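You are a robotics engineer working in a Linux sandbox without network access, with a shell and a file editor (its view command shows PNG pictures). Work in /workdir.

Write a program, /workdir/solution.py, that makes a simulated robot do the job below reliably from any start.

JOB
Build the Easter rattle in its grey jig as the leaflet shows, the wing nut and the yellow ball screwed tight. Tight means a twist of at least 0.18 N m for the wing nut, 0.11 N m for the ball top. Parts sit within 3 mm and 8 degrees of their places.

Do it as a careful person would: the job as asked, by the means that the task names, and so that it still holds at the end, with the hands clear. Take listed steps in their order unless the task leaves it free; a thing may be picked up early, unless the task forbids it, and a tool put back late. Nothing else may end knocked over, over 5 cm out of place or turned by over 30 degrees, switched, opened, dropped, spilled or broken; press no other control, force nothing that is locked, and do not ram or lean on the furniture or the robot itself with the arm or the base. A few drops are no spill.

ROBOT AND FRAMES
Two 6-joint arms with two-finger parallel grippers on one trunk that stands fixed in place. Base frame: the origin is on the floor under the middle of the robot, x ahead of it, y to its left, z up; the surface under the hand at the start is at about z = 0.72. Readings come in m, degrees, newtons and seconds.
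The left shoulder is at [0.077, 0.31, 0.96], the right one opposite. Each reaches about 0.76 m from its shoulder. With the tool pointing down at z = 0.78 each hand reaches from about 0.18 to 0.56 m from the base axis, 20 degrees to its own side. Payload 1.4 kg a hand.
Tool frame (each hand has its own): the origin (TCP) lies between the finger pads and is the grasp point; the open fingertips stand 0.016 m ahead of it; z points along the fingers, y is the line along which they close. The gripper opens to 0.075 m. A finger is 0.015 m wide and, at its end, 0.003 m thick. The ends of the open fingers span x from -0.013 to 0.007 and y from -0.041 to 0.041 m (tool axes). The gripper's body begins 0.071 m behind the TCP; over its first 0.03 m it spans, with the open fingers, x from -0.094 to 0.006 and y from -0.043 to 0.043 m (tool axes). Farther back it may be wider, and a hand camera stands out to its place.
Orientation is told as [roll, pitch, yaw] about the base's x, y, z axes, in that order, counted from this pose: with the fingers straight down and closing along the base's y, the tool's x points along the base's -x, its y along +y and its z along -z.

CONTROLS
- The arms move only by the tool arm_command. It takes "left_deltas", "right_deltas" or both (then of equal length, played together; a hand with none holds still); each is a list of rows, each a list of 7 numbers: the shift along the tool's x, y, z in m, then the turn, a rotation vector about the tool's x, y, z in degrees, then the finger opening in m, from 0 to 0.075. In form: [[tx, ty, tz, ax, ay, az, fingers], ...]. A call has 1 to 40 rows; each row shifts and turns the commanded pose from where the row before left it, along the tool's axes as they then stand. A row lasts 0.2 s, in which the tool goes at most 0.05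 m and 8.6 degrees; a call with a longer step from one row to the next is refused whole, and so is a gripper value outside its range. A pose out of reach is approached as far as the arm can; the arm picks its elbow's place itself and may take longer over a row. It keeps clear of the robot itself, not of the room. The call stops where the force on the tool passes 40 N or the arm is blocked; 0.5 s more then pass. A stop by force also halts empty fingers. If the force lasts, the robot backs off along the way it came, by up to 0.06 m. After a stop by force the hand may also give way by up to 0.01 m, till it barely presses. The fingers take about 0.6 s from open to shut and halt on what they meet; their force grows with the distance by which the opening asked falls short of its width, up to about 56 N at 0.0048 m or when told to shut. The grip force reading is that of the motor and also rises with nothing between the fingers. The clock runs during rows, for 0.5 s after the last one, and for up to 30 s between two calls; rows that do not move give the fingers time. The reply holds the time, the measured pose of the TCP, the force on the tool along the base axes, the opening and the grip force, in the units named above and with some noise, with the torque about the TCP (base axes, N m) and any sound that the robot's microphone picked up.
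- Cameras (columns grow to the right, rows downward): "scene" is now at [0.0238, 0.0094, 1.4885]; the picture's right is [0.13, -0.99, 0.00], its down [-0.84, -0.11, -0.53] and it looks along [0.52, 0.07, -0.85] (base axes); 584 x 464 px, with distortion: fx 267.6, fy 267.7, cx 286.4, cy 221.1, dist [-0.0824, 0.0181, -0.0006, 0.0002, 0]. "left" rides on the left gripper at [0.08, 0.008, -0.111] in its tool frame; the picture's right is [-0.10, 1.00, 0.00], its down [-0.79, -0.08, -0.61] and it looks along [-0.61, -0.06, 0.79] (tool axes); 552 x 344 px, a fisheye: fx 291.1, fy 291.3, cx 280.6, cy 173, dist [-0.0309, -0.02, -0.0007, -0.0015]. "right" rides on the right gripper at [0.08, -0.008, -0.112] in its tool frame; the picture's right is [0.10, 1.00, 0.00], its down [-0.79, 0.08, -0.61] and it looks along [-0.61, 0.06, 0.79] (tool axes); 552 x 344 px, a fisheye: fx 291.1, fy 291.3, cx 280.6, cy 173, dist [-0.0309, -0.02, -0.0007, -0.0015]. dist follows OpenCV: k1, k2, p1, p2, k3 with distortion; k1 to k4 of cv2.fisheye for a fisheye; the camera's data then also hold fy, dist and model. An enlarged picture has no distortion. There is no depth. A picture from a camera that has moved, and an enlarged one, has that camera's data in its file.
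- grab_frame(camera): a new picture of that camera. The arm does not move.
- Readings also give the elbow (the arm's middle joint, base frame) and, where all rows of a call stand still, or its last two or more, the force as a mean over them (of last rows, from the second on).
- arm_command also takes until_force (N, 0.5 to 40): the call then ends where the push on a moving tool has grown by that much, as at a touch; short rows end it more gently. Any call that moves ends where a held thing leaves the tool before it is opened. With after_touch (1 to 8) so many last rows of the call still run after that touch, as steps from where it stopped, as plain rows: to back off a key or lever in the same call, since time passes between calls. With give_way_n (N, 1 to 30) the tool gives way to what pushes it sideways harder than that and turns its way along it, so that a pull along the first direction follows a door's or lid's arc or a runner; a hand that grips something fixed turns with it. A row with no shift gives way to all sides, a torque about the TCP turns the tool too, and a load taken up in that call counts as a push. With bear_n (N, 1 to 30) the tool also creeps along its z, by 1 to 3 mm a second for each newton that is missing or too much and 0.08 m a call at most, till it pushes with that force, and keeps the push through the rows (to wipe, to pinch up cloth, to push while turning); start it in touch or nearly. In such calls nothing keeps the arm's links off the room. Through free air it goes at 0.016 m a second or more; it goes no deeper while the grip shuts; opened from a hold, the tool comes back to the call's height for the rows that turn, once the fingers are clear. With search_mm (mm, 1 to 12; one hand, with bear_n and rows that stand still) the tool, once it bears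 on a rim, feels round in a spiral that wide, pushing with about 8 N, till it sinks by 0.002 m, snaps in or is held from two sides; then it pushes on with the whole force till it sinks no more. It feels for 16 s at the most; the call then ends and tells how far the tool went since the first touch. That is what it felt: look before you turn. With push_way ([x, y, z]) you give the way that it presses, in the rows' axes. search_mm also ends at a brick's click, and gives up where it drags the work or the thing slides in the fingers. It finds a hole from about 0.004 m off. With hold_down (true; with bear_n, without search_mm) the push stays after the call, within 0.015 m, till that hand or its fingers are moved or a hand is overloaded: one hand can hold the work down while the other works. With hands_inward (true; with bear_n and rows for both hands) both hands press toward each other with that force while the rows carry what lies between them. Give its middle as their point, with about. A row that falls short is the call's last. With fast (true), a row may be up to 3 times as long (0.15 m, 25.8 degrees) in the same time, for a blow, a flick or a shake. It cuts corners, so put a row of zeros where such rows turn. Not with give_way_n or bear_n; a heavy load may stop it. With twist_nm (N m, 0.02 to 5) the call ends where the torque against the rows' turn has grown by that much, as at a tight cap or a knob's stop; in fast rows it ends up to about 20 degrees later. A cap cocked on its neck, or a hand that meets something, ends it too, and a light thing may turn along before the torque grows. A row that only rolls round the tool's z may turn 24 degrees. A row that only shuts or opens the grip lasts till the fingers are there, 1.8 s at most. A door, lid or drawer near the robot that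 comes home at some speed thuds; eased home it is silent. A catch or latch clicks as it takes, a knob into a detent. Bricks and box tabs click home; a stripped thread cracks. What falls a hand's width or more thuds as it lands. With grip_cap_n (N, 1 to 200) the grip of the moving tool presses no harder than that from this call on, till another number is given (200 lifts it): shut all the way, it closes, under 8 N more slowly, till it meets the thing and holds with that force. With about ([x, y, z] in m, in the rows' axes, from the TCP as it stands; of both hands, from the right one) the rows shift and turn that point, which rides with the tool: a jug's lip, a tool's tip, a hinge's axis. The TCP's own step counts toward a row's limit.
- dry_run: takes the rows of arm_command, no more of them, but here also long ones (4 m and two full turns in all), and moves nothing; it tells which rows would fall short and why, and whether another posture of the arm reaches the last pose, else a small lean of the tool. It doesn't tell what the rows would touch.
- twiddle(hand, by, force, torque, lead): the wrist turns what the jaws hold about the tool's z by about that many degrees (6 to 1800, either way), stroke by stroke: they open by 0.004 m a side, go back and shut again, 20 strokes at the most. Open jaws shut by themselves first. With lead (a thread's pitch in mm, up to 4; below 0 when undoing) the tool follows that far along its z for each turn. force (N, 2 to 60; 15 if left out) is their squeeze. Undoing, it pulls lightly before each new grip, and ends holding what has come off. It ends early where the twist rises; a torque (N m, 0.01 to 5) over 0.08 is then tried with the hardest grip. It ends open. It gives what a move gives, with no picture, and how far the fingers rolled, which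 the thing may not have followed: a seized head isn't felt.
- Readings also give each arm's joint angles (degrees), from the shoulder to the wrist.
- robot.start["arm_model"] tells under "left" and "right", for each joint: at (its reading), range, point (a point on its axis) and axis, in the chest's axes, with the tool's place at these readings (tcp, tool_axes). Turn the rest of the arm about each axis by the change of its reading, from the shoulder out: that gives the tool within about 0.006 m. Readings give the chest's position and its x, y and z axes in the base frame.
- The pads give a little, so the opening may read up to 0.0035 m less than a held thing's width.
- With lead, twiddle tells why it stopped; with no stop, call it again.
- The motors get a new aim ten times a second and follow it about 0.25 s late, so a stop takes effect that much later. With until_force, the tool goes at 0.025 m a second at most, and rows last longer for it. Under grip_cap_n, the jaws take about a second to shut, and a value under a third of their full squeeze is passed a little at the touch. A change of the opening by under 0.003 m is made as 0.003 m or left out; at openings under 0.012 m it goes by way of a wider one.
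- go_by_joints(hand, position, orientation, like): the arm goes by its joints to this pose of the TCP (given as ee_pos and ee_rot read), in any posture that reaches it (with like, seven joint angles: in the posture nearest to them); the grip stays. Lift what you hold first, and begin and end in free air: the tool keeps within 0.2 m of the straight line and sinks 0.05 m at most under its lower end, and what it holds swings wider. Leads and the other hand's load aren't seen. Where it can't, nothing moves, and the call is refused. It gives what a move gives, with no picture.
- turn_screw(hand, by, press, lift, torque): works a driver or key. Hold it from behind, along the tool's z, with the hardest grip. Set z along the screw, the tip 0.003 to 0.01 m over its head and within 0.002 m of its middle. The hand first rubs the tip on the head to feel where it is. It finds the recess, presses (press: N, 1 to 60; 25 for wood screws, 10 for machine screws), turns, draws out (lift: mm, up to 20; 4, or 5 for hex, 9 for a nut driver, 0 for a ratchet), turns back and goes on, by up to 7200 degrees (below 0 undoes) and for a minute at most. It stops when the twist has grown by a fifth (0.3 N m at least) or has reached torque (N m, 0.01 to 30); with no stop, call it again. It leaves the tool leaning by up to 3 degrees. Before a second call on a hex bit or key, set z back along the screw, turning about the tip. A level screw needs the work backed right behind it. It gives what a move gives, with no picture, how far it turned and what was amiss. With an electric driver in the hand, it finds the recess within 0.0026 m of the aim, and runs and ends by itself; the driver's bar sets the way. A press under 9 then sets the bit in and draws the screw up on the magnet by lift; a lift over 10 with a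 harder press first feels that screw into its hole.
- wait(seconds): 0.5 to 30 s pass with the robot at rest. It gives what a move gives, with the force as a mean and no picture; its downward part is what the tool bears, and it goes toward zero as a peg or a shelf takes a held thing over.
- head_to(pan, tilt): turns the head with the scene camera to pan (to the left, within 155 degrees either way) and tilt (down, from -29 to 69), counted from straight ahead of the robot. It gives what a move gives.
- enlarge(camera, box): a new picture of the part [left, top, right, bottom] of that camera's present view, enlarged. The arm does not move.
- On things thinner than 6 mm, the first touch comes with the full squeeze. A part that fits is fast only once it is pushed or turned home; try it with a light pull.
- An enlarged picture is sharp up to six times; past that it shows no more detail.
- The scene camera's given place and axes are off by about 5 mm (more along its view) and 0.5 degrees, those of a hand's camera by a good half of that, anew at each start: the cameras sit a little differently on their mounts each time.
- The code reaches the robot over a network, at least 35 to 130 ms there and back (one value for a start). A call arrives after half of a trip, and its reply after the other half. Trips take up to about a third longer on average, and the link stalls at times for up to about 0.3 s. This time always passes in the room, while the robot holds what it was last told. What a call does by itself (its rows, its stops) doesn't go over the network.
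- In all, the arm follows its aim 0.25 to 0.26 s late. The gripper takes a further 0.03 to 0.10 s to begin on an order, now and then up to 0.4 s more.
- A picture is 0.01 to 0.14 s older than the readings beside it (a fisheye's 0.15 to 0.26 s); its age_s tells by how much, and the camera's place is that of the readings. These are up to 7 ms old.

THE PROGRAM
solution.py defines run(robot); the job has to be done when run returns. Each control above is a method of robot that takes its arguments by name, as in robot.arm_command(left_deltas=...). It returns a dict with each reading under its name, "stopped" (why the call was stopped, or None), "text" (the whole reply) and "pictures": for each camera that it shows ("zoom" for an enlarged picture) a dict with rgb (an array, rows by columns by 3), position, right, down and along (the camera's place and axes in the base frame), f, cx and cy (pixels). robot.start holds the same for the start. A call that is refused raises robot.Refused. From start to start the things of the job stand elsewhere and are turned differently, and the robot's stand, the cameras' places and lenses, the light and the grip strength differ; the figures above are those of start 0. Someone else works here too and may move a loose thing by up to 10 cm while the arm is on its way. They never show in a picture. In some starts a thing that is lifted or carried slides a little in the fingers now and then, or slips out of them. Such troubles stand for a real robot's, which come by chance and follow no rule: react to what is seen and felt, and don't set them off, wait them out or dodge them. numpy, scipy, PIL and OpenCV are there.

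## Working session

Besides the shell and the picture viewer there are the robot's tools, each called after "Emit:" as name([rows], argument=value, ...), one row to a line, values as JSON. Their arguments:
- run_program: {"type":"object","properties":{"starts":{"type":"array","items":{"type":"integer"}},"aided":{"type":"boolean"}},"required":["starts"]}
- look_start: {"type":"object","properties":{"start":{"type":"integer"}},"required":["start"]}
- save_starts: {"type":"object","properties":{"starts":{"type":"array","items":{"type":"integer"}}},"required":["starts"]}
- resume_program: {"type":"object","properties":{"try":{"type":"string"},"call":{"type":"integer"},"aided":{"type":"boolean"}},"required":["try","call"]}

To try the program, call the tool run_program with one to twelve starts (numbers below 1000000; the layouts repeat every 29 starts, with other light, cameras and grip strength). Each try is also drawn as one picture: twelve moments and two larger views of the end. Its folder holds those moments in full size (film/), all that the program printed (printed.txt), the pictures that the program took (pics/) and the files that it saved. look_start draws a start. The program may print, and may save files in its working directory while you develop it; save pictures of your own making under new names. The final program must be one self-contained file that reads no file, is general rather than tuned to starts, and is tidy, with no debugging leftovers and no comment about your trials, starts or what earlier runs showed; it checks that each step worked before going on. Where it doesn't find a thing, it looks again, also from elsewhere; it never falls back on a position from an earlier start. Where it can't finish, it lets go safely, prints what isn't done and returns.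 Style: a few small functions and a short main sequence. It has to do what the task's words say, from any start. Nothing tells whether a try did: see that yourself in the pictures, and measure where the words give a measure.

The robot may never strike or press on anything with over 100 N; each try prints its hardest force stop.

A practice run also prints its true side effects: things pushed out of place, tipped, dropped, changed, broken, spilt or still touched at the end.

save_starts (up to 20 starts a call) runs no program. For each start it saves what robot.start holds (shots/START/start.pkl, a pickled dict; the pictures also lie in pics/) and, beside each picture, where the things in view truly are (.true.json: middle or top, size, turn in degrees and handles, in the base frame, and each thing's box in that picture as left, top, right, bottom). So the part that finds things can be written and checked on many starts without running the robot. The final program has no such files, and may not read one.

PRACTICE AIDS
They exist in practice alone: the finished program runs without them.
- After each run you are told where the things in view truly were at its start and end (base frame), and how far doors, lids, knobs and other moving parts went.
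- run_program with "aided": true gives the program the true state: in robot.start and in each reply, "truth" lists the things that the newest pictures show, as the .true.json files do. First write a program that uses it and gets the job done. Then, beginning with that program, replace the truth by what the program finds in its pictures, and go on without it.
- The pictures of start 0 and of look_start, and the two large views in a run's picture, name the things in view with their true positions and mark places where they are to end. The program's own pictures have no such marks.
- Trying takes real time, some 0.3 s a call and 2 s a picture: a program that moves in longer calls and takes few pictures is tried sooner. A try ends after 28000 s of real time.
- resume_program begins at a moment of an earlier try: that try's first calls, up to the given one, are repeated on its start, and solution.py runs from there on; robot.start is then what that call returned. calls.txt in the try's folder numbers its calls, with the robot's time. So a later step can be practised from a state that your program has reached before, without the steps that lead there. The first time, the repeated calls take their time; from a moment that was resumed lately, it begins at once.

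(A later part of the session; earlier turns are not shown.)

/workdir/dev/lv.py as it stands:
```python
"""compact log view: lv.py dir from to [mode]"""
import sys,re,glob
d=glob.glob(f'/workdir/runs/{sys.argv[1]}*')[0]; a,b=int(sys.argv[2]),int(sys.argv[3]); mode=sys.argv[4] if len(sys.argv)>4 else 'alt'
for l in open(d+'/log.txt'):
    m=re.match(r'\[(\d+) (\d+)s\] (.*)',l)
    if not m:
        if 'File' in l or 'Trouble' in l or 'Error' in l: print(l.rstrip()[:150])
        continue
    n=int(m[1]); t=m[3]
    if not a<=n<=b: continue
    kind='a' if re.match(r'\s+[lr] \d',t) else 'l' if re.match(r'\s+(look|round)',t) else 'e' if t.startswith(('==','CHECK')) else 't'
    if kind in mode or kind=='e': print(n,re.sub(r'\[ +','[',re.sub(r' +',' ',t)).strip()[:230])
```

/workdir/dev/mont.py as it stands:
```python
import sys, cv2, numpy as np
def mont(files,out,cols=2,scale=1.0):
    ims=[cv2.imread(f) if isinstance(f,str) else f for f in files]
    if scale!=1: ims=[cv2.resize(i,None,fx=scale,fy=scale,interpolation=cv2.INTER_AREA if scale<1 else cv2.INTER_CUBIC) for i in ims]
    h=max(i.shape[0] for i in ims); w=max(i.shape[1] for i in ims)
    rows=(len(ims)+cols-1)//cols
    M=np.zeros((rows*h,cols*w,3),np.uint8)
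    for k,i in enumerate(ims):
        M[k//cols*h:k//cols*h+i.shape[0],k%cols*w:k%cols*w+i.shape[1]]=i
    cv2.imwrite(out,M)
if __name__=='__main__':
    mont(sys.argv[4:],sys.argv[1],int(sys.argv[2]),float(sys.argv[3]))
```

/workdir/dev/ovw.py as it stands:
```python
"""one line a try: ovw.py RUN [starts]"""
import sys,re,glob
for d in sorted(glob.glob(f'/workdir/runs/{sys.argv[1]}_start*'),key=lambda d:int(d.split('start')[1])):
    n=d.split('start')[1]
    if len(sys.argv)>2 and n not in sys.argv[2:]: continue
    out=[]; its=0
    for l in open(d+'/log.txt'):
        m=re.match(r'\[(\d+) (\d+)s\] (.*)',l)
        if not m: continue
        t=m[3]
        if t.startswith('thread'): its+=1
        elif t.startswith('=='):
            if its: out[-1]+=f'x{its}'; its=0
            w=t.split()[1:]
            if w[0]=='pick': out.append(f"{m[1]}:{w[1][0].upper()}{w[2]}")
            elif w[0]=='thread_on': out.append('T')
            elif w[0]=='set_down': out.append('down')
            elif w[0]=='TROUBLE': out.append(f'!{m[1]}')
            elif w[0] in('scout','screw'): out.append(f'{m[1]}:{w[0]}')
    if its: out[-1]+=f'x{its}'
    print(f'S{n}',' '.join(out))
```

```bash
cd /workdir/dev; ls ../runs/028_start5/ov | tr '\n' ' ' | cut -c1-3000; python lv.py 028_start5 629 690 al | cut -c1-220
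```

```text
0016.jpg 0020.jpg 0022.jpg 0024.jpg 0032.jpg 0036.jpg 0038.jpg 0039.jpg 0041.jpg 0042.jpg 0044.jpg 0045.jpg 0047.jpg 0048.jpg 0050.jpg 0051.jpg 0053.jpg 0054.jpg 0056.jpg 0057.jpg 0059.jpg 0060.jpg 0062.jpg 0063.jpg 0065.jpg 0066.jpg 0068.jpg 0069.jpg 0071.jpg 0072.jpg 0074.jpg 0075.jpg 0077.jpg 0078.jpg 0080.jpg 0081.jpg 0083.jpg 0084.jpg 0086.jpg 0087.jpg 0089.jpg 0090.jpg 0092.jpg 0093.jpg 0095.jpg 0096.jpg 0098.jpg 0099.jpg 0101.jpg 0102.jpg 0104.jpg 0105.jpg 0107.jpg 0108.jpg 0110.jpg 0111.jpg 0113.jpg 0114.jpg 0116.jpg 0117.jpg 0119.jpg 0120.jpg 0124.jpg 0125.jpg 0129.jpg 0131.jpg 0133.jpg 0142.jpg 0144.jpg 0145.jpg 0154.jpg 0156.jpg 0158.jpg 0163.jpg 0167.jpg 0169.jpg 0170.jpg 0172.jpg 0173.jpg 0175.jpg 0176.jpg 0178.jpg 0179.jpg 0181.jpg 0182.jpg 0184.jpg 0185.jpg 0187.jpg 0188.jpg 0190.jpg 0191.jpg 0193.jpg 0194.jpg 0196.jpg 0197.jpg 0199.jpg 0200.jpg 0202.jpg 0203.jpg 0205.jpg 0206.jpg 0208.jpg 0209.jpg 0211.jpg 0212.jpg 0214.jpg 0215.jpg 0217.jpg 0218.jpg 0220.jpg 0221.jpg 0223.jpg 0224.jpg 0226.jpg 0227.jpg 0229.jpg 0230.jpg 0232.jpg 0233.jpg 0235.jpg 0236.jpg 0240.jpg 0241.jpg 0245.jpg 0247.jpg 0249.jpg 0257.jpg 0261.jpg 0263.jpg 0264.jpg 0266.jpg 0267.jpg 0269.jpg 0270.jpg 0272.jpg 0273.jpg 0275.jpg 0276.jpg 0278.jpg 0279.jpg 0281.jpg 0282.jpg 0284.jpg 0285.jpg 0287.jpg 0288.jpg 0290.jpg 0291.jpg 0293.jpg 0294.jpg 0296.jpg 0297.jpg 0299.jpg 0300.jpg 0302.jpg 0303.jpg 0305.jpg 0306.jpg 0308.jpg 0309.jpg 0311.jpg 0312.jpg 0314.jpg 0315.jpg 0317.jpg 0318.jpg 0320.jpg 0321.jpg 0323.jpg 0324.jpg 0326.jpg 0327.jpg 0329.jpg 0330.jpg 0332.jpg 0333.jpg 0335.jpg 0336.jpg 0338.jpg 0339.jpg 0341.jpg 0342.jpg 0344.jpg 0345.jpg 0347.jpg 0348.jpg 0352.jpg 0353.jpg 0357.jpg 0359.jpg 0361.jpg 0366.jpg 0370.jpg 0372.jpg 0373.jpg 0375.jpg 0376.jpg 0378.jpg 0379.jpg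 0381.jpg 0382.jpg 0384.jpg 0385.jpg 0387.jpg 0388.jpg 0390.jpg 0391.jpg 0393.jpg 0394.jpg 0396.jpg 0397.jpg 0399.jpg 0400.jpg 0402.jpg 0403.jpg 0405.jpg 0406.jpg 0408.jpg 0409.jpg 0411.jpg 0412.jpg 0414.jpg 0415.jpg 0417.jpg 0418.jpg 0420.jpg 0421.jpg 0423.jpg 0424.jpg 0426.jpg 0427.jpg 0429.jpg 0430.jpg 0434.jpg 0435.jpg 0442.jpg 0444.jpg 0446.jpg 0453.jpg 0457.jpg 0459.jpg 0460.jpg 0462.jpg 0463.jpg 0465.jpg 0466.jpg 0468.jpg 0469.jpg 0471.jpg 0472.jpg 0474.jpg 0475.jpg 0477.jpg 0478.jpg 0480.jpg 0481.jpg 0483.jpg 0484.jpg 0486.jpg 0487.jpg 0489.jpg 0490.jpg 0492.jpg 0493.jpg 0495.jpg 0496.jpg 0498.jpg 0499.jpg 0501.jpg 0502.jpg 0504.jpg 0505.jpg 0507.jpg 0508.jpg 0510.jpg 0511.jpg 0513.jpg 0514.jpg 0516.jpg 0517.jpg 0519.jpg 0520.jpg 0522.jpg 0523.jpg 0525.jpg 0526.jpg 0530.jpg 0531.jpg 0538.jpg 0540.jpg 0542.jpg 0549.jpg 0553.jpg 0555.jpg 0556.jpg 0558.jpg 0559.jpg 0561.jpg 0562.jpg 0564.jpg 0565.jpg 0567.jpg 0568.jpg 0570.jpg 0571.jpg 0573.jpg 0574.jpg 0576.jpg 0577.jpg 0579.jpg 0580.jpg 0582.jpg 0583.jpg 0585.jpg 0586.jpg 0588.jpg 0589.jpg 0591.jpg 0592.jpg 0594.jpg 0595.jpg 0597.jpg 0598.jpg 0600.jpg 0601.jpg 0603.jpg 0604.jpg 0606.jpg 0607.jpg 0609.jpg 0610.jpg 0614.jpg 0615.jpg 061
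629 look f972 nut 0.65 1.0/3.1
629 CHECKPOINT 629 picked
629 == thread_on left
630 l 7 at [346.7 399.7 906.3] lead [1.4 -0.3 1.4 0.4 0.5 -0.1] F [-0.9 -1. -1.9] M [1. -4. -2.] w31.8 g56
631 l 23 at [514.2 70.9 980.1] lead [-0.1 -2.2 -4.3 -0. 0.5 -0.5] F [0.2 -0.3 1.1] M [4. 1. 1.] w31.8 g56
632 l 1 at [514.2 70.9 980.1] lead [-0.1 -2.2 -4.3 -0. 0.5 -0.5] F [-0.5 0.2 0.2] M [4. 0. 1.] w31.8 g56
633 round fingers 0.54 0.1/0.1; nut 0.70 0.1/0.1
634 l 5 at [514.9 69.5 886.7] lead [-0.8 -0.8 -5.1 0. 0.4 -0.1] F [1.3 -1.3 0.9] M [2. 11. -2.] w31.8 g56
635 look f1004 nut 0.62 0.2/0.6; painted 0.92 4.4/1.7; plain 0.53 1.5/0.6
636 lookH f1300 jig 0.80 0.1/0.1; block 0.90 0.1/0.2; painted 0.69 0.3/0.3; plain 0.86 0.1/0.2
637 l 1 at [513.4 70.7 878.5] lead [0.3 -1.7 -4.1 0. 0.3 -0.1] F [-2.1 1.2 -0.1] M [6. -2. 1.] w31.8 g56
638 look f1011 nut 0.62 0.2/0.2; block 0.64 1.3/1.4; painted 0.93 1.2/0.4
639 lookH f1312 jig 0.80 0.1/0.1; block 0.90 0.3/0.2; painted 0.69 0.2/0.1; plain 0.86 0.1/0.2
640 l 1 at [514.7 70.4 877.3] lead [-0.5 -2.9 -3.5 0.1 0.3 -0.4] F [-1.2 0.1 1.2] M [3. -1. -1.] w31.8 g56
641 look f1011 nut 0.64 0.1/0.1; block 0.56 0.5/0.2; painted 0.94 0.2/0.0
642 lookH f1323 jig 0.80 0.1/0.1; block 0.93 0.2/0.1; painted 0.68 0.3/0.2; plain 0.92 0.0/0.1
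643 l 1 at [514.4 69.2 877.7] lead [-0.9 -2.3 -3.9 0. 0.4 -0.4] F [0. 1. 0.5] M [2. 2. -2.] w31.8 g56
644 look f1011 nut 0.64 0.1/0.1; block 0.58 0.5/0.1; painted 0.95 0.3/0.1
645 lookH f1323 jig 0.80 0.0/0.1; block 0.90 0.3/0.1; painted 0.72 0.2/0.2; plain 0.88 0.1/0.1
646 l 1 at [514.2 68.5 877.7] lead [-1.1 -2. -4. 0. 0.4 -0.2] F [-0.3 -0.4 0.5] M [4. 0. -5.] w31.8 g56
647 look f1011 nut 0.64 0.1/0.1; block 0.66 0.5/0.0; painted 0.95 0.5/0.2
648 lookH f1323 jig 0.78 0.0/0.1; block 0.87 0.2/0.1; painted 0.67 0.3/0.2; plain 0.90 0.0/0.1
649 l 1 at [514.1 68.3 877.6] lead [-1.3 -1.4 -6.1 0. 0.6 -0.2] F [0.4 0.5 0.4] M [3. 1. -1.] w31.8 g56
650 look f1011 nut 0.65 0.0/0.0; block 0.55 0.2/0.2; painted 0.95 0.2/0.3
651 lookH f1323 jig 0.78 0.0/0.1; block 0.86 0.1/0.1; painted 0.65 0.2/0.2; plain 0.90 0.0/0.1
652 l 30 at [512.9 68.7 873.5] lead [-0.2 -1.4 -3. 0.2 0.4 -0.3] F [0.5 1.2 0.1] M [2. 0. 1.] w31.8 g56
653 look f1011 nut 0.65 0.1/0.1; block 0.64 1.2/0.1; painted 0.94 0.4/0.4
654 lookH f1324 jig 0.77 0.1/0.1; block 0.88 0.1/0.0; painted 0.59 0.2/0.2; plain 0.88 0.0/0.1
655 l 1 at [512.9 69.3 873.3] lead [0.9 -1.4 -2.8 0.2 0.4 -0. ] F [-0.2 -0.2 0.4] M [3. 0. 1.] w31.8 g56
656 look f1011 nut 0.62 0.1/0.0; block 0.65 0.6/0.2; painted 0.95 0.3/0.2
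657 lookH f1324 jig 0.78 0.0/0.1; block 0.86 0.2/0.1; painted 0.60 0.2/0.2; plain 0.91 0.1/0.1
658 l 1 at [514.9 68.1 875.1] lead [-0.1 -0.1 -4.8 0.2 0.6 0. ] F [-1.7 0.9 -0.1] M [-3. -5. -7.] w31.8 g56
659 look f1011 nut 0.66 0.1/0.0; block 0.48 0.7/0.3; painted 0.92 0.4/0.3
660 lookH f1335 jig 0.80 0.0/0.1; block 0.86 0.1/0.1; painted 0.66 0.2/0.2; plain 0.90 0.0/0.1
661 l 1 at [514.9 68.8 874.3] lead [-0.8 -0.2 -6. 0.3 0.6 0. ] F [0.3 -0.3 1.9] M [2. 1. 3.] w31.8 g56
662 look f1011 nut 0.59 0.1/0.2; block 0.68 0.3/0.1; painted 0.87 0.3/0.1
663 lookH f1324 jig 0.79 0.1/0.1; block 0.87 0.1/0.1; painted 0.67 0.1/0.1; plain 0.88 0.0/0.1
664 l 30 at [513.5 70.3 869.5] lead [0.2 -1.3 -2.3 0.1 0.3 0. ] F [3.6 -0.9 -1.7] M [3. -1. 0.] w31.8 g56
665 look f1011 nut 0.54 0.1/0.1; block 0.66 0.6/0.2; painted 0.91 0.3/0.2
666 lookH f1336 jig 0.78 0.0/0.1; block 0.88 0.1/0.1; painted 0.72 0.2/0.2; plain 0.88 0.0/0.1
667 l 1 at [513.4 69.7 869.2] lead [0.7 -1.4 -2.2 0.1 0.2 0. ] F [-0.4 1. 0.9] M [-1. 5. -2.] w31.8 g57
668 look f1018 nut 0.57 0.1/0.1; block 0.55 0.8/0.2; painted 0.93 0.1/0.2
669 lookH f1336 jig 0.79 0.0/0.1; block 0.89 0.3/0.1; painted 0.69 0.1/0.1; plain 0.90 0.0/0.1
670 l 1 at [514.4 69.7 868.7] lead [0.1 -1.6 -4. 0.2 0.3 -0.1] F [-1.3 0.1 0.4] M [4. 1. -2.] w31.8 g56
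671 look f1018 nut 0.56 0.1/0.1; block 0.66 0.4/0.3; painted 0.90 0.1/0.2
672 lookH f1336 jig 0.80 0.0/0.1; block 0.89 0.1/0.1; painted 0.69 0.2/0.1; plain 0.92 0.0/0.1
673 l 1 at [514.6 69.4 868. ] lead [-0. -1.6 -5.2 0.3 0.6 0.2] F [-1. 0.6 0.8] M [2. 4. -2.] w31.8 g56
674 look f1018 nut 0.55 0.1/0.1; block 0.63 0.7/0.2; painted 0.88 0.3/0.4
675 lookH f1336 jig 0.78 0.1/0.1; block 0.89 0.2/0.1; painted 0.71 0.2/0.2; plain 0.90 0.1/0.1
676 l 1 at [515.8 68.9 867.8] lead [-1.3 -1.4 -7.1 0.4 0.9 -0.1] F [-0.6 0.8 0.9] M [2. 8. -1.] w31.8 g57
677 look f1011 nut 0.54 0.1/0.1; block 0.65 0.5/0.2; painted 0.89 0.2/0.3
678 lookH f1336 jig 0.79 0.0/0.1; block 0.89 0.2/0.0; painted 0.68 0.2/0.1; plain 0.91 0.0/0.1
679 l 30 at [515.2 67.3 865.6] lead [-1.7 0.3 -5.9 0.4 1. -0.1] F [0.7 0.2 -1.2] M [0. -2. -1.] w31.8 g56
680 look f1011 nut* 0.42(0.30) 2.9/10.1; block 0.62 1.4/1.3; painted 0.80 2.0/1.5
681 lookH f1348 jig 0.77 0.1/0.1; block 0.75 0.8/0.3; painted 0.57 0.5/0.5; plain 0.84 0.6/0.2
682 l 30 at [516.4 66.1 863.3] lead [-1.4 -0.7 -5.1 0.2 0.9 0. ] F [-1.7 -0.1 -0.1] M [0. -1. -3.] w31.8 g56
683 look f1026 block 0.67 0.5/0.3; painted 0.77 1.5/1.2; plain 0.99 0.3/1.4
684 lookH f1348 jig 0.79 0.1/0.1; block 0.87 0.4/0.2; painted 0.66 0.7/0.7; plain 0.85 0.1/0.3
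685 l 1 at [517.4 67.1 865. ] lead [-1. -0.7 -3.2 0.4 0.4 -0.1] F [-0.2 0.6 0.2] M [4. 1. 2.] w31.8 g56
686 l 0 at [517.2 66.8 864.6] lead [-0.8 -0.4 -2.8 0.2 0.5 -0.1] F [1.4 -0.2 -0.8] M [2. 0. -1.] w39.8 g0
687 l 2 at [518.2 67.2 896.6] lead [-1. -0.4 -2.1 -0. 0.4 0. ] F [0. -0.2 -0.4] M [-1. -5. 0.] w39.8 g0
688 look f877 block 0.58 0.9/0.9; painted 0.80 1.1/0.6; nut* 0.38(0.25) 9.3/6.0
689 lookH f1347 jig 0.80 0.0/0.1; block 0.89 0.2/0.1; painted 0.64 0.7/0.4; plain 0.86 0.1/0.4; nut* 0.45(0.25) 2.7/3.2
689 CHECKPOINT 689 step
689 == plan nut
689 == pick left nut 752
690 l 5 at [517.9 68.3 981.7] lead [0.1 -0.8 -0.5 0.3 0.4 0. ] F [-0.5 -0.4 -0.9] M [-3. -2. -4.] w54.8 g0
```

```bash
cd /workdir/dev; D=../runs/028_start5/ov; python mont.py /tmp/m.png 3 1 $D/0638.jpg $D/0639.jpg $D/0674.jpg $D/0675.jpg $D/0688.jpg $D/0689.jpg
```

```text
(no output)
```

View /tmp/m.png

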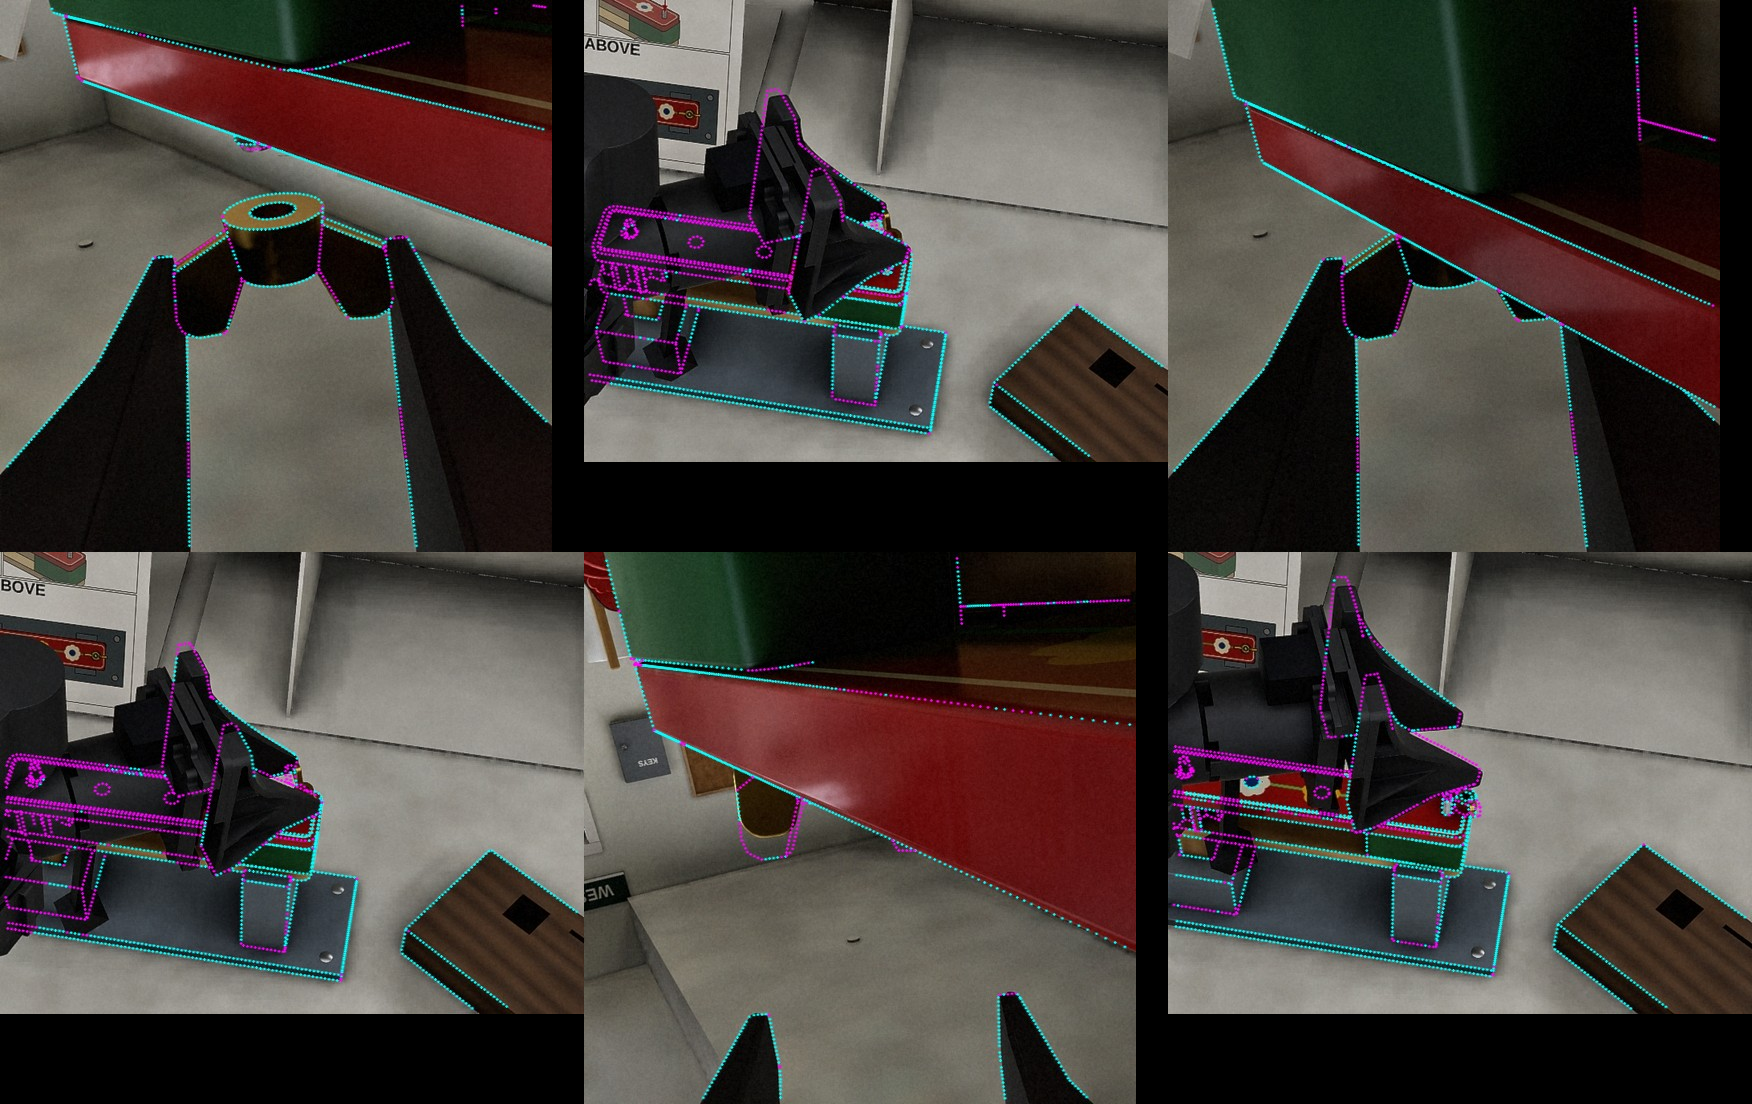

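```bash
cd /workdir/dev; python ovw.py 028 | cut -c1-900
```

```text
S0 16:scout 16:Lnut down 44:Rhandle Tx25 150:Lplain down 181:Lplain Tx15 254:Lcog Tx24 352:Lblock Tx16 425:Rreed down 453:Lreed 468:scout !472 !483 !491
S1 16:scout 16:Lhandle Tx16 91:Lplain down 119:Lplain Tx50 !293 down 316:Lplain Tx15 389:Lcog Tx20 474:Lblock Tx13 539:Lreed Tx20 624:Lpainted Tx26 728:Lnut Tx10 783:screw !802 813:Rnut down 841:scout 845:Lnut 853:Lnut 867:scout 871:Rnut 879:Lnut 897:scout 905:Lnut 924:scout !928
S2 16:scout 16:Lhandle Tx21 105:Lplain Tx18 187:Lcog Tx22 278:Rblock Tx50 !452 down 474:Rblock Tx21 562:Rreed Tx15 632:Rreed Tx15 702:Rreed 708:scout 723:scout 723:Rreed 738:scout !746 758:Rreed 773:scout
S3 16:scout 16:Lhandle Tx37 155:Lplain 161:Lplain down 186:Lplain Tx35 319:Lcog Tx37 458:Rblock Tx13 528:Rreed down 555:Lreed 573:scout 588:scout 588:Rreed 600:scout 615:scout 615:Rreed 630:scout 646:scout 646:Rreed 658:scout 674:scout 674:Rreed 686:scout 702:scout 702:Rreed 714:scout 729:scout 729:Rreed 742:scout 757:scout 757:Rreed 769:scout 784:scout 784:Rreed 797:scout 812:scout 812:Rreed 825:scout 841:scout 841:Rreed 853:scout 868:scout 868:Rreed 874:Rreed 880:Rreed 892:scout 907:scout 907:Rreed 919:scout 935:scout 935:Rreed 948:scout 963:scout 963:Rreed 978:scout
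S4 16:scout 16:Rhandle Tx23 110:Lplain Tx16 186:Lcog Tx32 307:Lblock 313:scout 317:Lblock down 343:Lblock Tx23 440:Rreed Tx9 495:Lpainted !510 521:Lpainted down 546:Lpainted Tx21 635:Lnut down 659:Lnut Tx12 723:Rnut Tx50 !900 down 922:Rnut Tx50 !1096
S5 16:scout 16:Lhandle Tx27 125:Lplain down 150:Lplain Tx22 241:Lcog Tx28 353:Lblock Tx19 435:Rreed Tx22 531:Lpainted Tx18 615:Lnut Tx16 689:Lnut Tx50 !863 down 886:Lnut Tx50 !1060 down 1083:Lnut Tx50 !1257
S6 16:scout 16:Rhandle Tx20 102:Lplain Tx26 212:Lcog Tx20 297:Lblock down 322:Rblock Tx22 416:Rreed Tx11 475:Lpainted Tx48 647:Rnut down 673:Lnut 692:scout 696:Rnut Tx50 !871 down 894:Rnut Tx50 !1065 down 1091:Rnut Tx14 1158:Rnut T !1181
S8 16:scout 16:Lball down 43:Lhandle Tx19 128:Lplain Tx15 198:Lcog Tx19 280:Lblock Tx12 341:Lreed Tx13 408:Lreed Tx12 469:Lreed Tx15 539:Lpainted Tx11 599:Lnut down 624:Lnut Tx50 !795 down 819:Lnut Tx9 871:Lnut Tx15 942:Lnut Tx50 !1114 down 1136:Lnut Tx9 1188:screw !1492
S9 16:scout 16:Lnut 31:scout 35:Rhandle Tx25 138:Lplain down 167:Lplain down 195:Lplain down 220:Lplain down 248:Lplain down 272:Lplain down 296:Lplain 300:Lplain down 327:Lplain down 351:Lplain down 379:Lplain down 406:Lplain down 430:Lplain down 455:Lplain down 479:Lplain down 505:Lplain down 529:Lplain Tx10 585:Lcog Tx12 649:Rblock Tx28 762:Rreed Tx12 824:Lpainted Tx50 !998 1012:Lpainted Tx50 !1186 1200:Lpainted Tx50 !1374
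S10 16:scout 16:Rhandle Tx29 128:Lplain down 155:Rplain Tx18 240:Lcog Tx22 336:Rblock Tx20 424:Rreed Tx17 503:Lpainted Tx31 624:Rpainted Tx14 695:Lnut down 724:Rnut Tx14 798:Rnut Tx50 !969 down !972 991:scout 996:Rnut 1007:scout !1011
S11 16:scout 16:Lhandle Tx13 80:Lplain down 104:Lplain 110:scout 114:Lplain down 139:Lplain Tx18 221:Lcog Tx23 315:Lblock Tx22 406:Lreed Tx15 476:Lreed Tx12 537:Lpainted T !552 563:Lpainted Tx23 657:Lnut 672:scout !676 687:Lnut 693:Lnut 707:scout 711:Rnut 727:scout 734:Lnut Tx50 !905
S13 16:scout 16:Rhandle Tx16 89:Rplain down 120:Rplain Tx20 209:Rcog Tx16 283:Rblock Tx21 371:Rreed Tx17 447:Rpainted Tx6 491:Rpainted Tx50 !662 684:scout
```

```bash
cd /workdir/dev; python lv.py 028_start5 24 242 t | cut -c1-130 | sed 's/thread //' | head -100
```

```text
32 CHECKPOINT 32 picked
32 == thread_on left
42 handle 42.2 1.3 42.0 0 [-1.3 -0.1 42.2 0.1 0. -0.4] [0. 0. 0. 0. 0. 0.]
45 handle 42.3 0.7 42.0 1 [-0.4 -0.3 42.3 0.3 0.1 0.1] [0.8 0.1 0. 0. 0. 0. ]
48 handle 39.2 1.1 38.3 0 [0.9 -0.3 39.2 0.4 -0.1 0.1] [1. 0.2 0. 0. 0. 0. ]
51 handle 39.0 1.1 38.3 1 [0.6 -0.1 39. 0.3 -0.2 0.1] [0.5 0.4 0. 0. 0. 0. ]
54 handle 39.0 1.0 38.3 2 [0.6 -0.2 39. 0.3 -0.3 0.1] [0.1 0.5 0. 0. 0. 0. ]
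57 handle 39.0 1.0 38.3 3 [0.6 -0.3 39. 0.4 -0.3 0.1] [-0.3 0.6 0. 0. 0. 0. ]
60 handle 36.0 1.1 35.0 0 [-0.6 0.6 36. 0.3 -0.3 0.1] [-0.6 0.8 0. 0. 0. 0. ]
63 handle 36.0 1.0 35.0 1 [-0.6 0.6 36. 0.3 -0.4 0.1] [-0.2 0.4 0. 0. 0. 0. ]
66 handle 35.9 0.9 35.0 2 [-0.6 0.5 35.9 0.3 -0.3 0.1] [0.1 0. 0. 0. 0. 0. ]
69 handle 35.3 0.8 31.9 0 [0.6 0.5 35.3 -0. 0.1 0.1] [0.5 -0.3 0. 0. 0. 0. ]
72 handle 35.4 0.5 29.9 0 [0.4 0.2 35.4 -0. 0.1 0.1] [0.1 -0.5 0. 0. 0. 0. ]
75 handle 31.5 0.3 27.9 0 [0.2 0. 31.5 -0. 0.1 0.1] [-0.1 -0.7 0. 0. 0. 0. ]
78 handle 28.0 0.3 25.9 0 [0.1 0.1 28. -0. 0.1 0.1] [-0.2 -0.7 0. 0. 0. 0. ]
81 handle 26.5 0.2 23.9 0 [-0.1 -0. 26.5 0. -0.1 0.1] [-0.3 -0.8 0. 0. 0. 0. ]
84 handle 24.4 0.2 21.9 0 [0.1 0.1 24.4 0.1 0. 0.1] [-0.3 -0.8 0. 0. 0. 0. ]
87 handle 22.9 0.4 19.9 0 [0.1 0.2 22.9 0.1 0. 0.1] [-0.3 -0.8 0. 0. 0. 0. ]
90 handle 20.4 0.3 17.9 0 [0. 0.1 20.4 0.1 -0.1 0.1] [-0.4 -0.9 0. 0. 0. 0. ]
93 handle 18.4 0.4 15.9 0 [0.1 0.1 18.4 0.1 -0. 0.2] [-0.4 -1. 0. 0. 0. 0. ]
96 handle 16.6 0.3 13.9 0 [0. -0.2 16.6 0.1 -0. 0.2] [-0.5 -1.1 0. 0. 0. 0. ]
99 handle 14.8 0.2 11.9 0 [0.1 -0. 14.8 0.1 -0. 0.2] [-0.5 -0.9 0. 0. 0. 0. ]
102 handle 12.2 0.4 9.9 0 [-0. -0.3 12.2 0.1 -0.1 0.2] [-0.5 -0.9 0. 0. 0. 0. ]
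105 handle 10.5 0.1 7.9 0 [0. -0.1 10.5 0. -0.1 0.1] [-0.5 -0.7 0. 0. 0. 0. ]
108 handle 7.6 0.4 5.9 0 [-0.3 -0.1 7.6 0. -0.1 0.1] [-0.6 -0.7 0. 0. 0. 0. ]
111 handle 5.7 0.3 3.6 0 [-0.3 -0. 5.7 0. -0.1 0.1] [-0.4 -0.6 0. 0. 0. 0. ]
114 handle 3.1 0.2 1.6 0 [-0.1 0. 3.1 -0. -0. 0. ] [-0.2 -0.6 0. 0. 0. 0. ]
117 handle 1.4 0.2 -0.9 0 [-0.1 -0. 1.4 0.1 -0.1 -0. ] [-0.1 -0.6 0. 0. 0. 0. ]
120 handle 0.1 0.1 -2.9 0 [0. -0. 0.1 0.1 -0. -0. ] [-0.1 -0.6 0. 0. 0. 0. ]
125 inspect handle 0.7 0.5 [-0.3 -0.1 -0.7 0.1 -0.2 0.2]
125 CHECKPOINT 125 step
125 CHECKPOINT 125 done handle
125 == plan plain
125 == pick left plain 2970
138 CHECKPOINT 138 picked
138 == set_down left
150 CHECKPOINT 150 step
150 == plan plain
150 == pick left plain 1295
163 CHECKPOINT 163 picked
163 == thread_on left
173 plain 58.7 2.3 58.0 0 [-0.5 2.1 58.7 0.4 0.1 -0. ] [0. 0. 0. 0. 0. 0.]
176 plain 57.6 1.7 58.0 1 [0. 1.5 57.6 0.4 0.1 -0.1] [0.3 -1.2 0. -0.1 0. 0. ]
179 plain 57.4 0.5 58.0 2 [-0. 0.4 57.4 0.4 0.3 -0. ] [0.3 -2.2 0. -0.2 0. 0. ]
182 plain 52.6 1.6 53.4 0 [0.7 -1.2 52.6 0.2 0.2 -0. ] [0.3 -2.4 0. -0.2 0. 0. ]
185 plain 52.1 1.1 53.4 1 [0.1 -0.9 52.1 0.2 0.2 -0. ] [-0.1 -1.7 0. -0.2 0. 0. ]
188 plain 50.6 1.0 53.4 2 [-0.3 -0.8 50.6 0.4 0.3 0. ] [-0.2 -1.2 0. -0.2 0. 0. ]
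191 plain 46.0 1.1 46.6 0 [-0.3 -0.8 46. 0.4 0.1 0. ] [-0. -0.7 0. -0.3 -0. 0. ]
194 plain 41.7 1.2 42.0 0 [-0.5 -0.8 41.7 0.4 0.1 0. ] [0.2 -0.2 0. -0.4 -0. 0. ]
197 plain 37.0 0.8 37.7 0 [-0.5 0. 37. -0. 0. 0.1] [0.5 0.3 0. -0.5 -0. 0. ]
200 plain 33.6 0.7 33.0 0 [0.2 0.4 33.6 -0. -0.2 0.2] [0.8 0.3 0. -0.5 -0. 0. ]
203 plain 31.1 1.3 29.6 0 [1. 0.4 31.1 -0.1 -0.4 0.2] [0.7 0. 0. -0.5 -0. 0. ]
206 plain 27.9 1.3 27.1 0 [-0.1 0.7 27.9 0.1 1.2 0.2] [0.1 -0.2 0. -0.5 0.1 0. ]
209 plain 18.8 2.2 23.9 0 [-1.3 1.3 18.8 -0.1 -0.2 0.2] [0.2 -0.7 0. -0.5 -0.5 0. ]
212 plain 16.5 1.7 14.8 0 [0.6 1.3 16.5 -0.1 -0.6 0.2] [1. -1.5 0. -0.5 -0.5 0. ]
215 plain 14.3 1.2 12.5 0 [0.3 0.7 14.3 -0. -0.1 0.4] [0.6 -2.3 0. -0.5 -0.3 0. ]
218 plain 11.2 0.8 10.3 0 [-0.4 -0. 11.2 -0.1 -0.6 0. ] [0.4 -2.7 0. -0.5 -0.3 -0.1]
221 plain 7.8 0.4 7.2 0 [0.1 0.2 7.8 0. 0.2 0.1] [0.7 -2.6 0. -0.5 -0.1 -0.1]
224 plain 7.4 0.7 3.8 0 [0.3 0.4 7.4 0.1 0.1 0.1] [0.6 -2.8 0. -0.5 -0.1 -0.1]
227 plain 7.1 1.1 1.8 0 [0.6 0.5 7.1 0.2 0.1 0.3] [0.4 -3. 0. -0.5 -0.1 -0.1]
230 plain 5.1 1.2 -0.2 0 [0.5 0.7 5.1 0.5 0. 0.3] [0. -3.3 0. -0.5 -0.1 -0.1]
233 plain 2.2 1.0 -2.2 0 [-0.7 0.6 2.2 -0. 0.1 -0.1] [-0.3 -3.7 0. -0.6 -0.1 -0.1]
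236 plain 0.1 0.7 -4.2 0 [-0.3 0.5 0.1 -0. 0.2 -0.1] [0.2 -4. 0. -0.6 -0.1 -0.1]
241 inspect plain 0.4 1.4 [0.2 -1.3 -0.4 0.2 -0.2 0.1]
241 CHECKPOINT 241 step
241 CHECKPOINT 241 done plain
241 == plan cog
241 == pick left cog 550
```

```bash
cd /workdir/dev; python lv.py 028_start8 355 540 t | cut -c1-110 | sed 's/thread //' ; python lv.py 028_start11 440 537 t | cut -c1-110 | sed 's/thread //'
```

```text
357 CHECKPOINT 357 picked
357 == thread_on left
367 reed 29.8 0.9 30.0 0 [-0.5 0.6 29.8 -0. -0.3 0. ] [0. 0. 0. 0. 0. 0.]
370 reed 28.4 1.4 25.8 0 [0.3 0.6 28.4 0.5 -0.7 0.7] [0.3 -0.4 0. 0. 0. 0. ]
373 reed 26.3 1.7 25.8 1 [-0.5 -0.7 26.3 -0.9 0.2 -0.9] [0.1 -0.7 0. -0. 0.2 -0.2]
376 reed 22.7 2.0 25.8 2 [-0.4 1.3 22.7 0.7 1.6 0.7] [0.4 -0.3 0. 0.3 0.2 0.1]
379 reed 15.9 0.5 18.7 0 [0.2 0.4 15.9 0.1 -0.2 0. ] [0.7 -1.1 0. 0.1 -0.5 -0.1]
382 reed 13.6 0.5 11.9 0 [0. 0.3 13.6 0. -0.5 0.3] [0.6 -1.4 0. 0.1 -0.5 -0.1]
385 reed 11.5 0.5 9.6 0 [-0.1 0. 11.5 0. -0.6 0.2] [0.5 -1.6 0. 0.1 -0.4 -0.1]
388 reed 9.8 0.7 7.5 0 [-0.2 -0.1 9.8 0. -0.3 0.3] [0.6 -1.6 0. 0.1 -0.3 -0.1]
391 reed 7.6 0.4 5.5 0 [-0.1 -0.3 7.6 0. -0.1 0.1] [0.7 -1.6 0. 0.1 -0.3 -0.1]
394 reed 7.4 0.2 3.5 0 [-0. -0.2 7.4 -0. -0.1 -0. ] [0.8 -1.4 0. 0.1 -0.3 -0.1]
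397 reed 5.5 0.4 1.5 0 [-0.2 -0. 5.5 0. -0.3 -0.1] [0.8 -1.3 0. 0.1 -0.3 -0.1]
400 reed 2.8 0.5 -0.5 0 [-0.3 0.2 2.8 0. -0.2 -0. ] [1. -1.3 0. 0.1 -0.3 -0.1]
403 reed 0.5 0.4 -2.5 0 [-0.4 0. 0.5 0. -0.1 -0. ] [1.2 -1.4 0. 0.1 -0.3 -0.1]
408 inspect reed -0.2 7.0 [-0.1 6.9 0.2 -0.3 1.6 -0.3]
408 CHECKPOINT 408 step
408 == plan reed
408 == pick left reed 727
421 CHECKPOINT 421 picked
421 == thread_on left
431 reed 26.9 3.3 30.0 0 [-2.9 -0.3 26.9 0.6 -0.4 0.2] [0. 0. 0. 0. 0. 0.]
434 reed 33.3 2.1 30.0 1 [1.2 -1.4 33.3 -0.7 0.6 -0.3] [1.7 0.2 0. -0.1 0. 0. ]
437 reed 25.5 2.0 30.0 2 [-1.7 0.6 25.5 0. 0.8 0.1] [1. 1. 0. 0.1 -0.1 0. ]
440 reed 28.1 0.5 30.0 3 [0.1 0.3 28.1 -0.5 -0. -0.2] [2.1 0.6 0. 0.1 -0.4 0. ]
443 reed 27.5 3.3 24.1 0 [1.9 1.4 27.5 1.2 -1.4 0.6] [2. 0.4 0. 0.1 -0.4 0. ]
446 reed 25.9 3.2 24.1 1 [-0.6 -2.6 25.9 -1.1 1.1 -0.7] [0.9 -0.4 0. -0.4 0.2 -0.1]
449 reed 20.8 1.0 24.1 2 [-0. 0.8 20.8 -0.4 0.2 -0.2] [1.2 1.1 0. 0. -0.2 0. ]
452 reed 14.6 1.9 16.8 0 [0.2 0.6 14.6 -1.9 -1. -1.3] [1.2 0.7 0. 0. -0.2 0. ]
455 reed 14.6 3.0 10.6 0 [-1.4 0.4 14.6 1.5 -0.3 1.3] [1.1 0.3 0. 0.9 0.1 0.6]
458 reed 10.6 1.4 8.6 0 [-0. -1. 10.6 -0.6 0.6 -0.6] [1.9 0.1 0. 0.3 0.1 0.1]
461 reed 7.5 1.4 6.6 0 [-0.7 -0.2 7.5 0.7 1.7 0.5] [2. 0.7 0. 0.4 0. 0.2]
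464 reed 0.1 9.4 3.5 0 [0.7 4.4 0.1 -6.5 -1.9 -5.7] [2.4 0.8 0. 0.2 -0.7 0.1]
469 inspect reed 4.1 7.4 [2.7 -5. -4.1 -3.4 2.4 -2.4]
469 CHECKPOINT 469 step
469 == plan reed
469 == pick left reed 728
482 CHECKPOINT 482 picked
482 == thread_on left
492 reed 25.3 1.6 30.0 0 [-1.5 -0.1 25.3 0.1 0.6 -0. ] [0. 0. 0. 0. 0. 0.]
495 reed 27.5 0.7 30.0 1 [-0.6 -0.3 27.5 0.2 0.3 -0. ] [0.9 0. 0. 0. -0.1 0. ]
498 reed 25.9 1.9 23.5 0 [1.5 -0.4 25.9 0. -0.1 -0.3] [1.3 0.2 0. 0. -0.1 0. ]
501 reed 22.3 0.4 23.5 1 [-0.3 -0.2 22.3 -0.1 0.1 0.1] [0.3 0.5 0. 0. -0.1 0. ]
504 reed 18.1 0.5 18.3 0 [-0.2 -0.4 18.1 -0.1 -0. 0. ] [0.5 0.6 0. 0. -0.1 0. ]
507 reed 17.0 0.6 14.1 0 [0.1 -0.5 17. -0.1 -0.2 0.1] [0.6 0.8 0. 0. -0.1 0. ]
510 reed 15.8 0.5 12.1 0 [-0.1 -0.3 15.8 -0.1 -0.2 0.3] [0.6 1.1 0. 0. -0.1 0. ]
513 reed 15.0 1.1 10.1 0 [-0.4 -0.3 15. 0.1 -0.2 0.5] [0.7 1.3 0. 0. -0.1 0. ]
516 reed 11.5 0.3 8.1 0 [0.1 -0.2 11.5 0.2 -0.4 0. ] [0.9 1.5 0. 0. -0.1 -0. ]
519 reed 8.8 0.4 6.1 0 [0.2 -0.2 8.8 0.3 -0.2 0.1] [0.8 1.6 0. 0. -0.1 -0. ]
522 reed 6.0 1.4 4.1 0 [-0.3 1.2 6. -0.1 -0.2 0.3] [0.7 1.7 0. 0. -0.1 -0. ]
525 reed 3.9 2.9 2.0 0 [0.1 0.6 3.9 -3.1 -0.3 -2.1] [0.9 1. 0. 0. -0.1 -0. ]
528 reed 2.7 2.9 -0.1 0 [-1.4 1.3 2.7 1.6 -1.4 0.8] [0.9 0.6 0. 1.4 -0.1 1. ]
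531 reed 2.5 3.6 -2.1 0 [-1.2 1.5 2.5 2.7 1.2 1.6] [1.7 -0.2 0. 0.7 0.5 0.7]
534 reed 0.3 1.3 -4.1 0 [0. 0.5 0.3 -0.4 -1.4 0.7] [2.5 -1.1 0. -0.7 -0. 0.1]
539 inspect reed -0.6 1.9 [-0.1 -0.8 0.6 -0.8 2.6 -1. ]
539 CHECKPOINT 539 step
539 CHECKPOINT 539 done reed
539 == plan painted
539 == pick left painted 1565
441 reed 18.3 1.6 19.1 0 [0.4 1. 18.3 0.4 -1.1 0.6] [0. 0.4 0. 0. 0. 0. ]
444 reed 15.3 1.0 14.3 0 [0.3 -0.3 15.3 -0.1 0.9 -0.4] [-0.2 -0.2 0. -0. 0.4 -0.1]
447 reed 8.1 0.9 11.3 0 [-0.3 0.7 8.1 0. 0.1 0.2] [-0.4 -0. 0. -0. 0.1 -0.1]
450 reed 5.5 0.4 4.1 0 [-0.1 -0.2 5.5 -0. -0.3 0.1] [-0.2 -0.4 0. -0. 0.1 -0.1]
453 reed 3.2 1.0 1.5 0 [-0.4 -0.2 3.2 -0. -0.4 0.4] [-0.1 -0.3 0. -0. 0.1 -0.1]
456 reed 1.4 0.6 -0.8 0 [-0.4 -0.3 1.4 -0. -0. 0.1] [0.2 -0.2 0. -0. 0.1 -0.1]
459 reed 1.3 0.7 -2.8 0 [-0.4 -0.5 1.3 -0. 0.1 0.1] [0.4 -0. 0. -0. 0.1 -0.1]
462 reed 1.3 0.6 -4.8 0 [-0.3 -0.4 1.3 -0. 0.2 0.1] [0.7 0.3 0. -0. 0.1 -0.1]
465 reed 1.5 0.7 -5.8 1 [-0.3 -0.6 1.5 -0.3 0.1 0.1] [0.9 0.5 0. -0. 0.1 -0.1]
468 reed 1.3 0.9 -6.8 2 [-0.2 -0.7 1.3 -0.6 0. 0.1] [1. 0.9 0. -0. 0.1 -0.1]
471 reed 0.9 0.6 -7.8 3 [0.1 -0.5 0.9 -0.7 0. -0. ] [1.2 1.3 0. 0.1 0.1 -0.1]
476 inspect reed -0.9 6.9 [-1.3 6.6 0.9 0.1 4.6 0.2]
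476 CHECKPOINT 476 step
476 == plan reed
476 == pick left reed 727
489 CHECKPOINT 489 picked
489 == thread_on left
499 reed 26.4 1.4 30.0 0 [-0.7 0.9 26.4 0.2 1.2 -0.1] [0. 0. 0. 0. 0. 0.]
502 reed 26.7 2.3 30.0 1 [-1.5 -0.4 26.7 0.5 -0.4 0.6] [0.4 -0.6 0. 0. -0.4 0. ]
505 reed 32.5 3.8 30.0 2 [2.1 -1.5 32.5 -0. -1.2 -1. ] [1.3 -0.3 0. -0.1 -0.4 -0.1]
508 reed 25.7 1.6 30.0 3 [-1.1 0.4 25.7 0.1 0.3 0.4] [0.1 0.6 0. -0.1 0. 0.3]
511 reed 23.9 2.5 21.7 0 [1.5 -0.1 23.9 -0. -0.2 0.9] [0.7 0.3 0. -0.1 0. 0.3]
514 reed 23.1 1.1 21.7 1 [0.6 0.2 23.1 -0.6 -0.2 -0.4] [-0.2 0.4 0. -0.1 0. -0. ]
517 reed 19.3 1.5 21.7 2 [-0.4 1.4 19.3 -0.1 0.3 0. ] [-0.5 0.3 0. 0. 0. -0. ]
520 reed 13.7 1.2 15.3 0 [-0.2 1.2 13.7 -0.1 0.2 -0.1] [-0.3 -0.5 0. 0. 0. -0. ]
523 reed 10.7 0.7 9.7 0 [0.4 -0.4 10.7 -0.1 -0.1 -0.1] [-0.2 -1.2 0. 0. 0. -0. ]
526 reed 6.8 0.8 6.7 0 [-0.1 -0.6 6.8 -0.1 -0.1 -0.3] [-0.4 -1. 0. 0. 0. -0. ]
529 reed 4.0 0.8 2.8 0 [-0.1 -0.6 4. 0. -0.1 -0.4] [-0.3 -0.6 0. 0. 0. -0. ]
532 reed 0.0 0.7 0.0 0 [-0.1 -0.2 0. -0.1 -0.2 -0.4] [-0.3 -0.2 0. 0. 0. -0. ]
537 inspect reed -0.7 1.1 [-0.6 -0.2 0.7 -0.3 2.6 0.1]
537 CHECKPOINT 537 step
537 CHECKPOINT 537 done reed
537 == plan painted
537 == pick left painted 1282
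```

```bash
cd /workdir/dev; python lv.py 028_start8 400 409 al | cut -c1-180;  python lv.py 028_start11 469 477 al | cut -c1-180; D=../runs/028_start8/ov; E=../runs/028_start11/ov; python mont.py /tmp/m.png 3 1 $D/0402.jpg $D/0407.jpg $D/0408.jpg $D/0463.jpg $E/0475.jpg $E/0476.jpg
```

```text
400 lookH f1381 jig 0.73 0.0/0.0; plain 0.79 0.1/0.2; block 0.82 0.1/0.1; cog 0.40 0.2/0.1; reed 0.90 0.0/0.1
401 l 1 at [564.9 166.7 831.9] lead [1.8 -1.1 -2.2 -0.1 -0.5 -0.1] F [-2.8 -0.2 1. ] M [1. -3. -6.] w2.0 g50
402 look f760 plain 0.72 0.2/0.3; cog 0.86 0.2/0.1
403 lookH f1367 jig 0.73 0.0/0.0; plain 0.77 0.2/0.2; block 0.88 0.1/0.2; cog 0.44 0.1/0.1; reed 0.87 0.2/0.3
404 l 1 at [564.9 167.3 832.1] lead [0.1 -0.3 -0.8 -0.2 -0. -0. ] F [0.2 -0.6 0.4] M [-2. 0. -1.] w2.0 g50
405 l 0 at [564.9 167.4 832.1] lead [0.1 -0.4 -0.8 -0.2 -0. -0. ] F [0.3 -0.3 0.2] M [4. 5. 3.] w14.9 g0
406 l 2 at [564.6 167.4 858.1] lead [0.3 0. 3.9 0. -0.3 0. ] F [1.6 0.3 -0.5] M [1. 1. -1.] w14.9 g0
407 look f893 plain 0.52 0.7/0.4; block 0.62 1.0/0.7; cog 0.91 0.8/0.2; reed 0.56 0.5/1.7
408 lookH f1381 jig 0.73 0.0/0.0; plain 0.76 0.2/0.3; block 0.84 0.4/0.3; cog 0.54 0.5/0.1; reed* 0.84(0.76) 7.4/0.5
408 CHECKPOINT 408 step
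408 == plan reed
408 == pick left reed 727
409 l 3 at [564.4 167. 905.6] lead [0.4 0.2 1.6 -0.1 0.1 0.1] F [0.1 0.2 0.1] M [0. -2. -1.] w27.1 g0
469 l 30 at [567.9 143.9 833.1] lead [1.4 1.5 -9.2 0.8 -0. -0.3] F [-1.4 0.4 2.4] M [15. -6. -3.] w1.9 g56
470 look f621 plain 0.70 0.3/0.3; block 0.64 0.1/0.5; cog 0.80 0.5/0.1
471 lookH f1344 jig 0.72 0.0/0.0; plain 0.77 0.4/0.2; block 0.81 0.3/0.3; cog 0.55 0.1/0.1; reed 0.89 0.0/0.1
472 l 1 at [567.1 143.2 833.5] lead [1. 0.4 -1.6 0. -0.3 0. ] F [2.2 0. 0.7] M [11. 1. 0.] w1.9 g56
473 l 0 at [566.5 143.5 830.2] lead [1.5 0.1 1.7 0. -0.3 0. ] F [1.3 -0.2 0.2] M [-2. 5. 0.] w15.2 g0
474 l 2 at [565.6 142.5 858.2] lead [1. 0.9 2.1 -0. -0. 0.1] F [-1.3 0.1 -0.2] M [0. -5. 1.] w15.2 g0
475 look f816 plain 0.56 1.2/0.4; block 0.67 1.7/0.9; cog 0.81 1.7/1.0; reed* 0.84(0.71) 12.5/3.3
476 lookH f1344 jig 0.72 0.0/0.0; plain 0.69 0.5/0.3; block 0.85 0.6/0.2; cog 0.57 0.5/0.2; reed 0.75 6.0/1.8
476 CHECKPOINT 476 step
476 == plan reed
476 == pick left reed 727
477 l 3 at [558.8 141.8 897.8] lead [1.7 1.9 6.2 -0.2 -0.8 0.2] F [0.3 -1.4 -0.8] M [-2. -3. 2.] w27.0 g0
```

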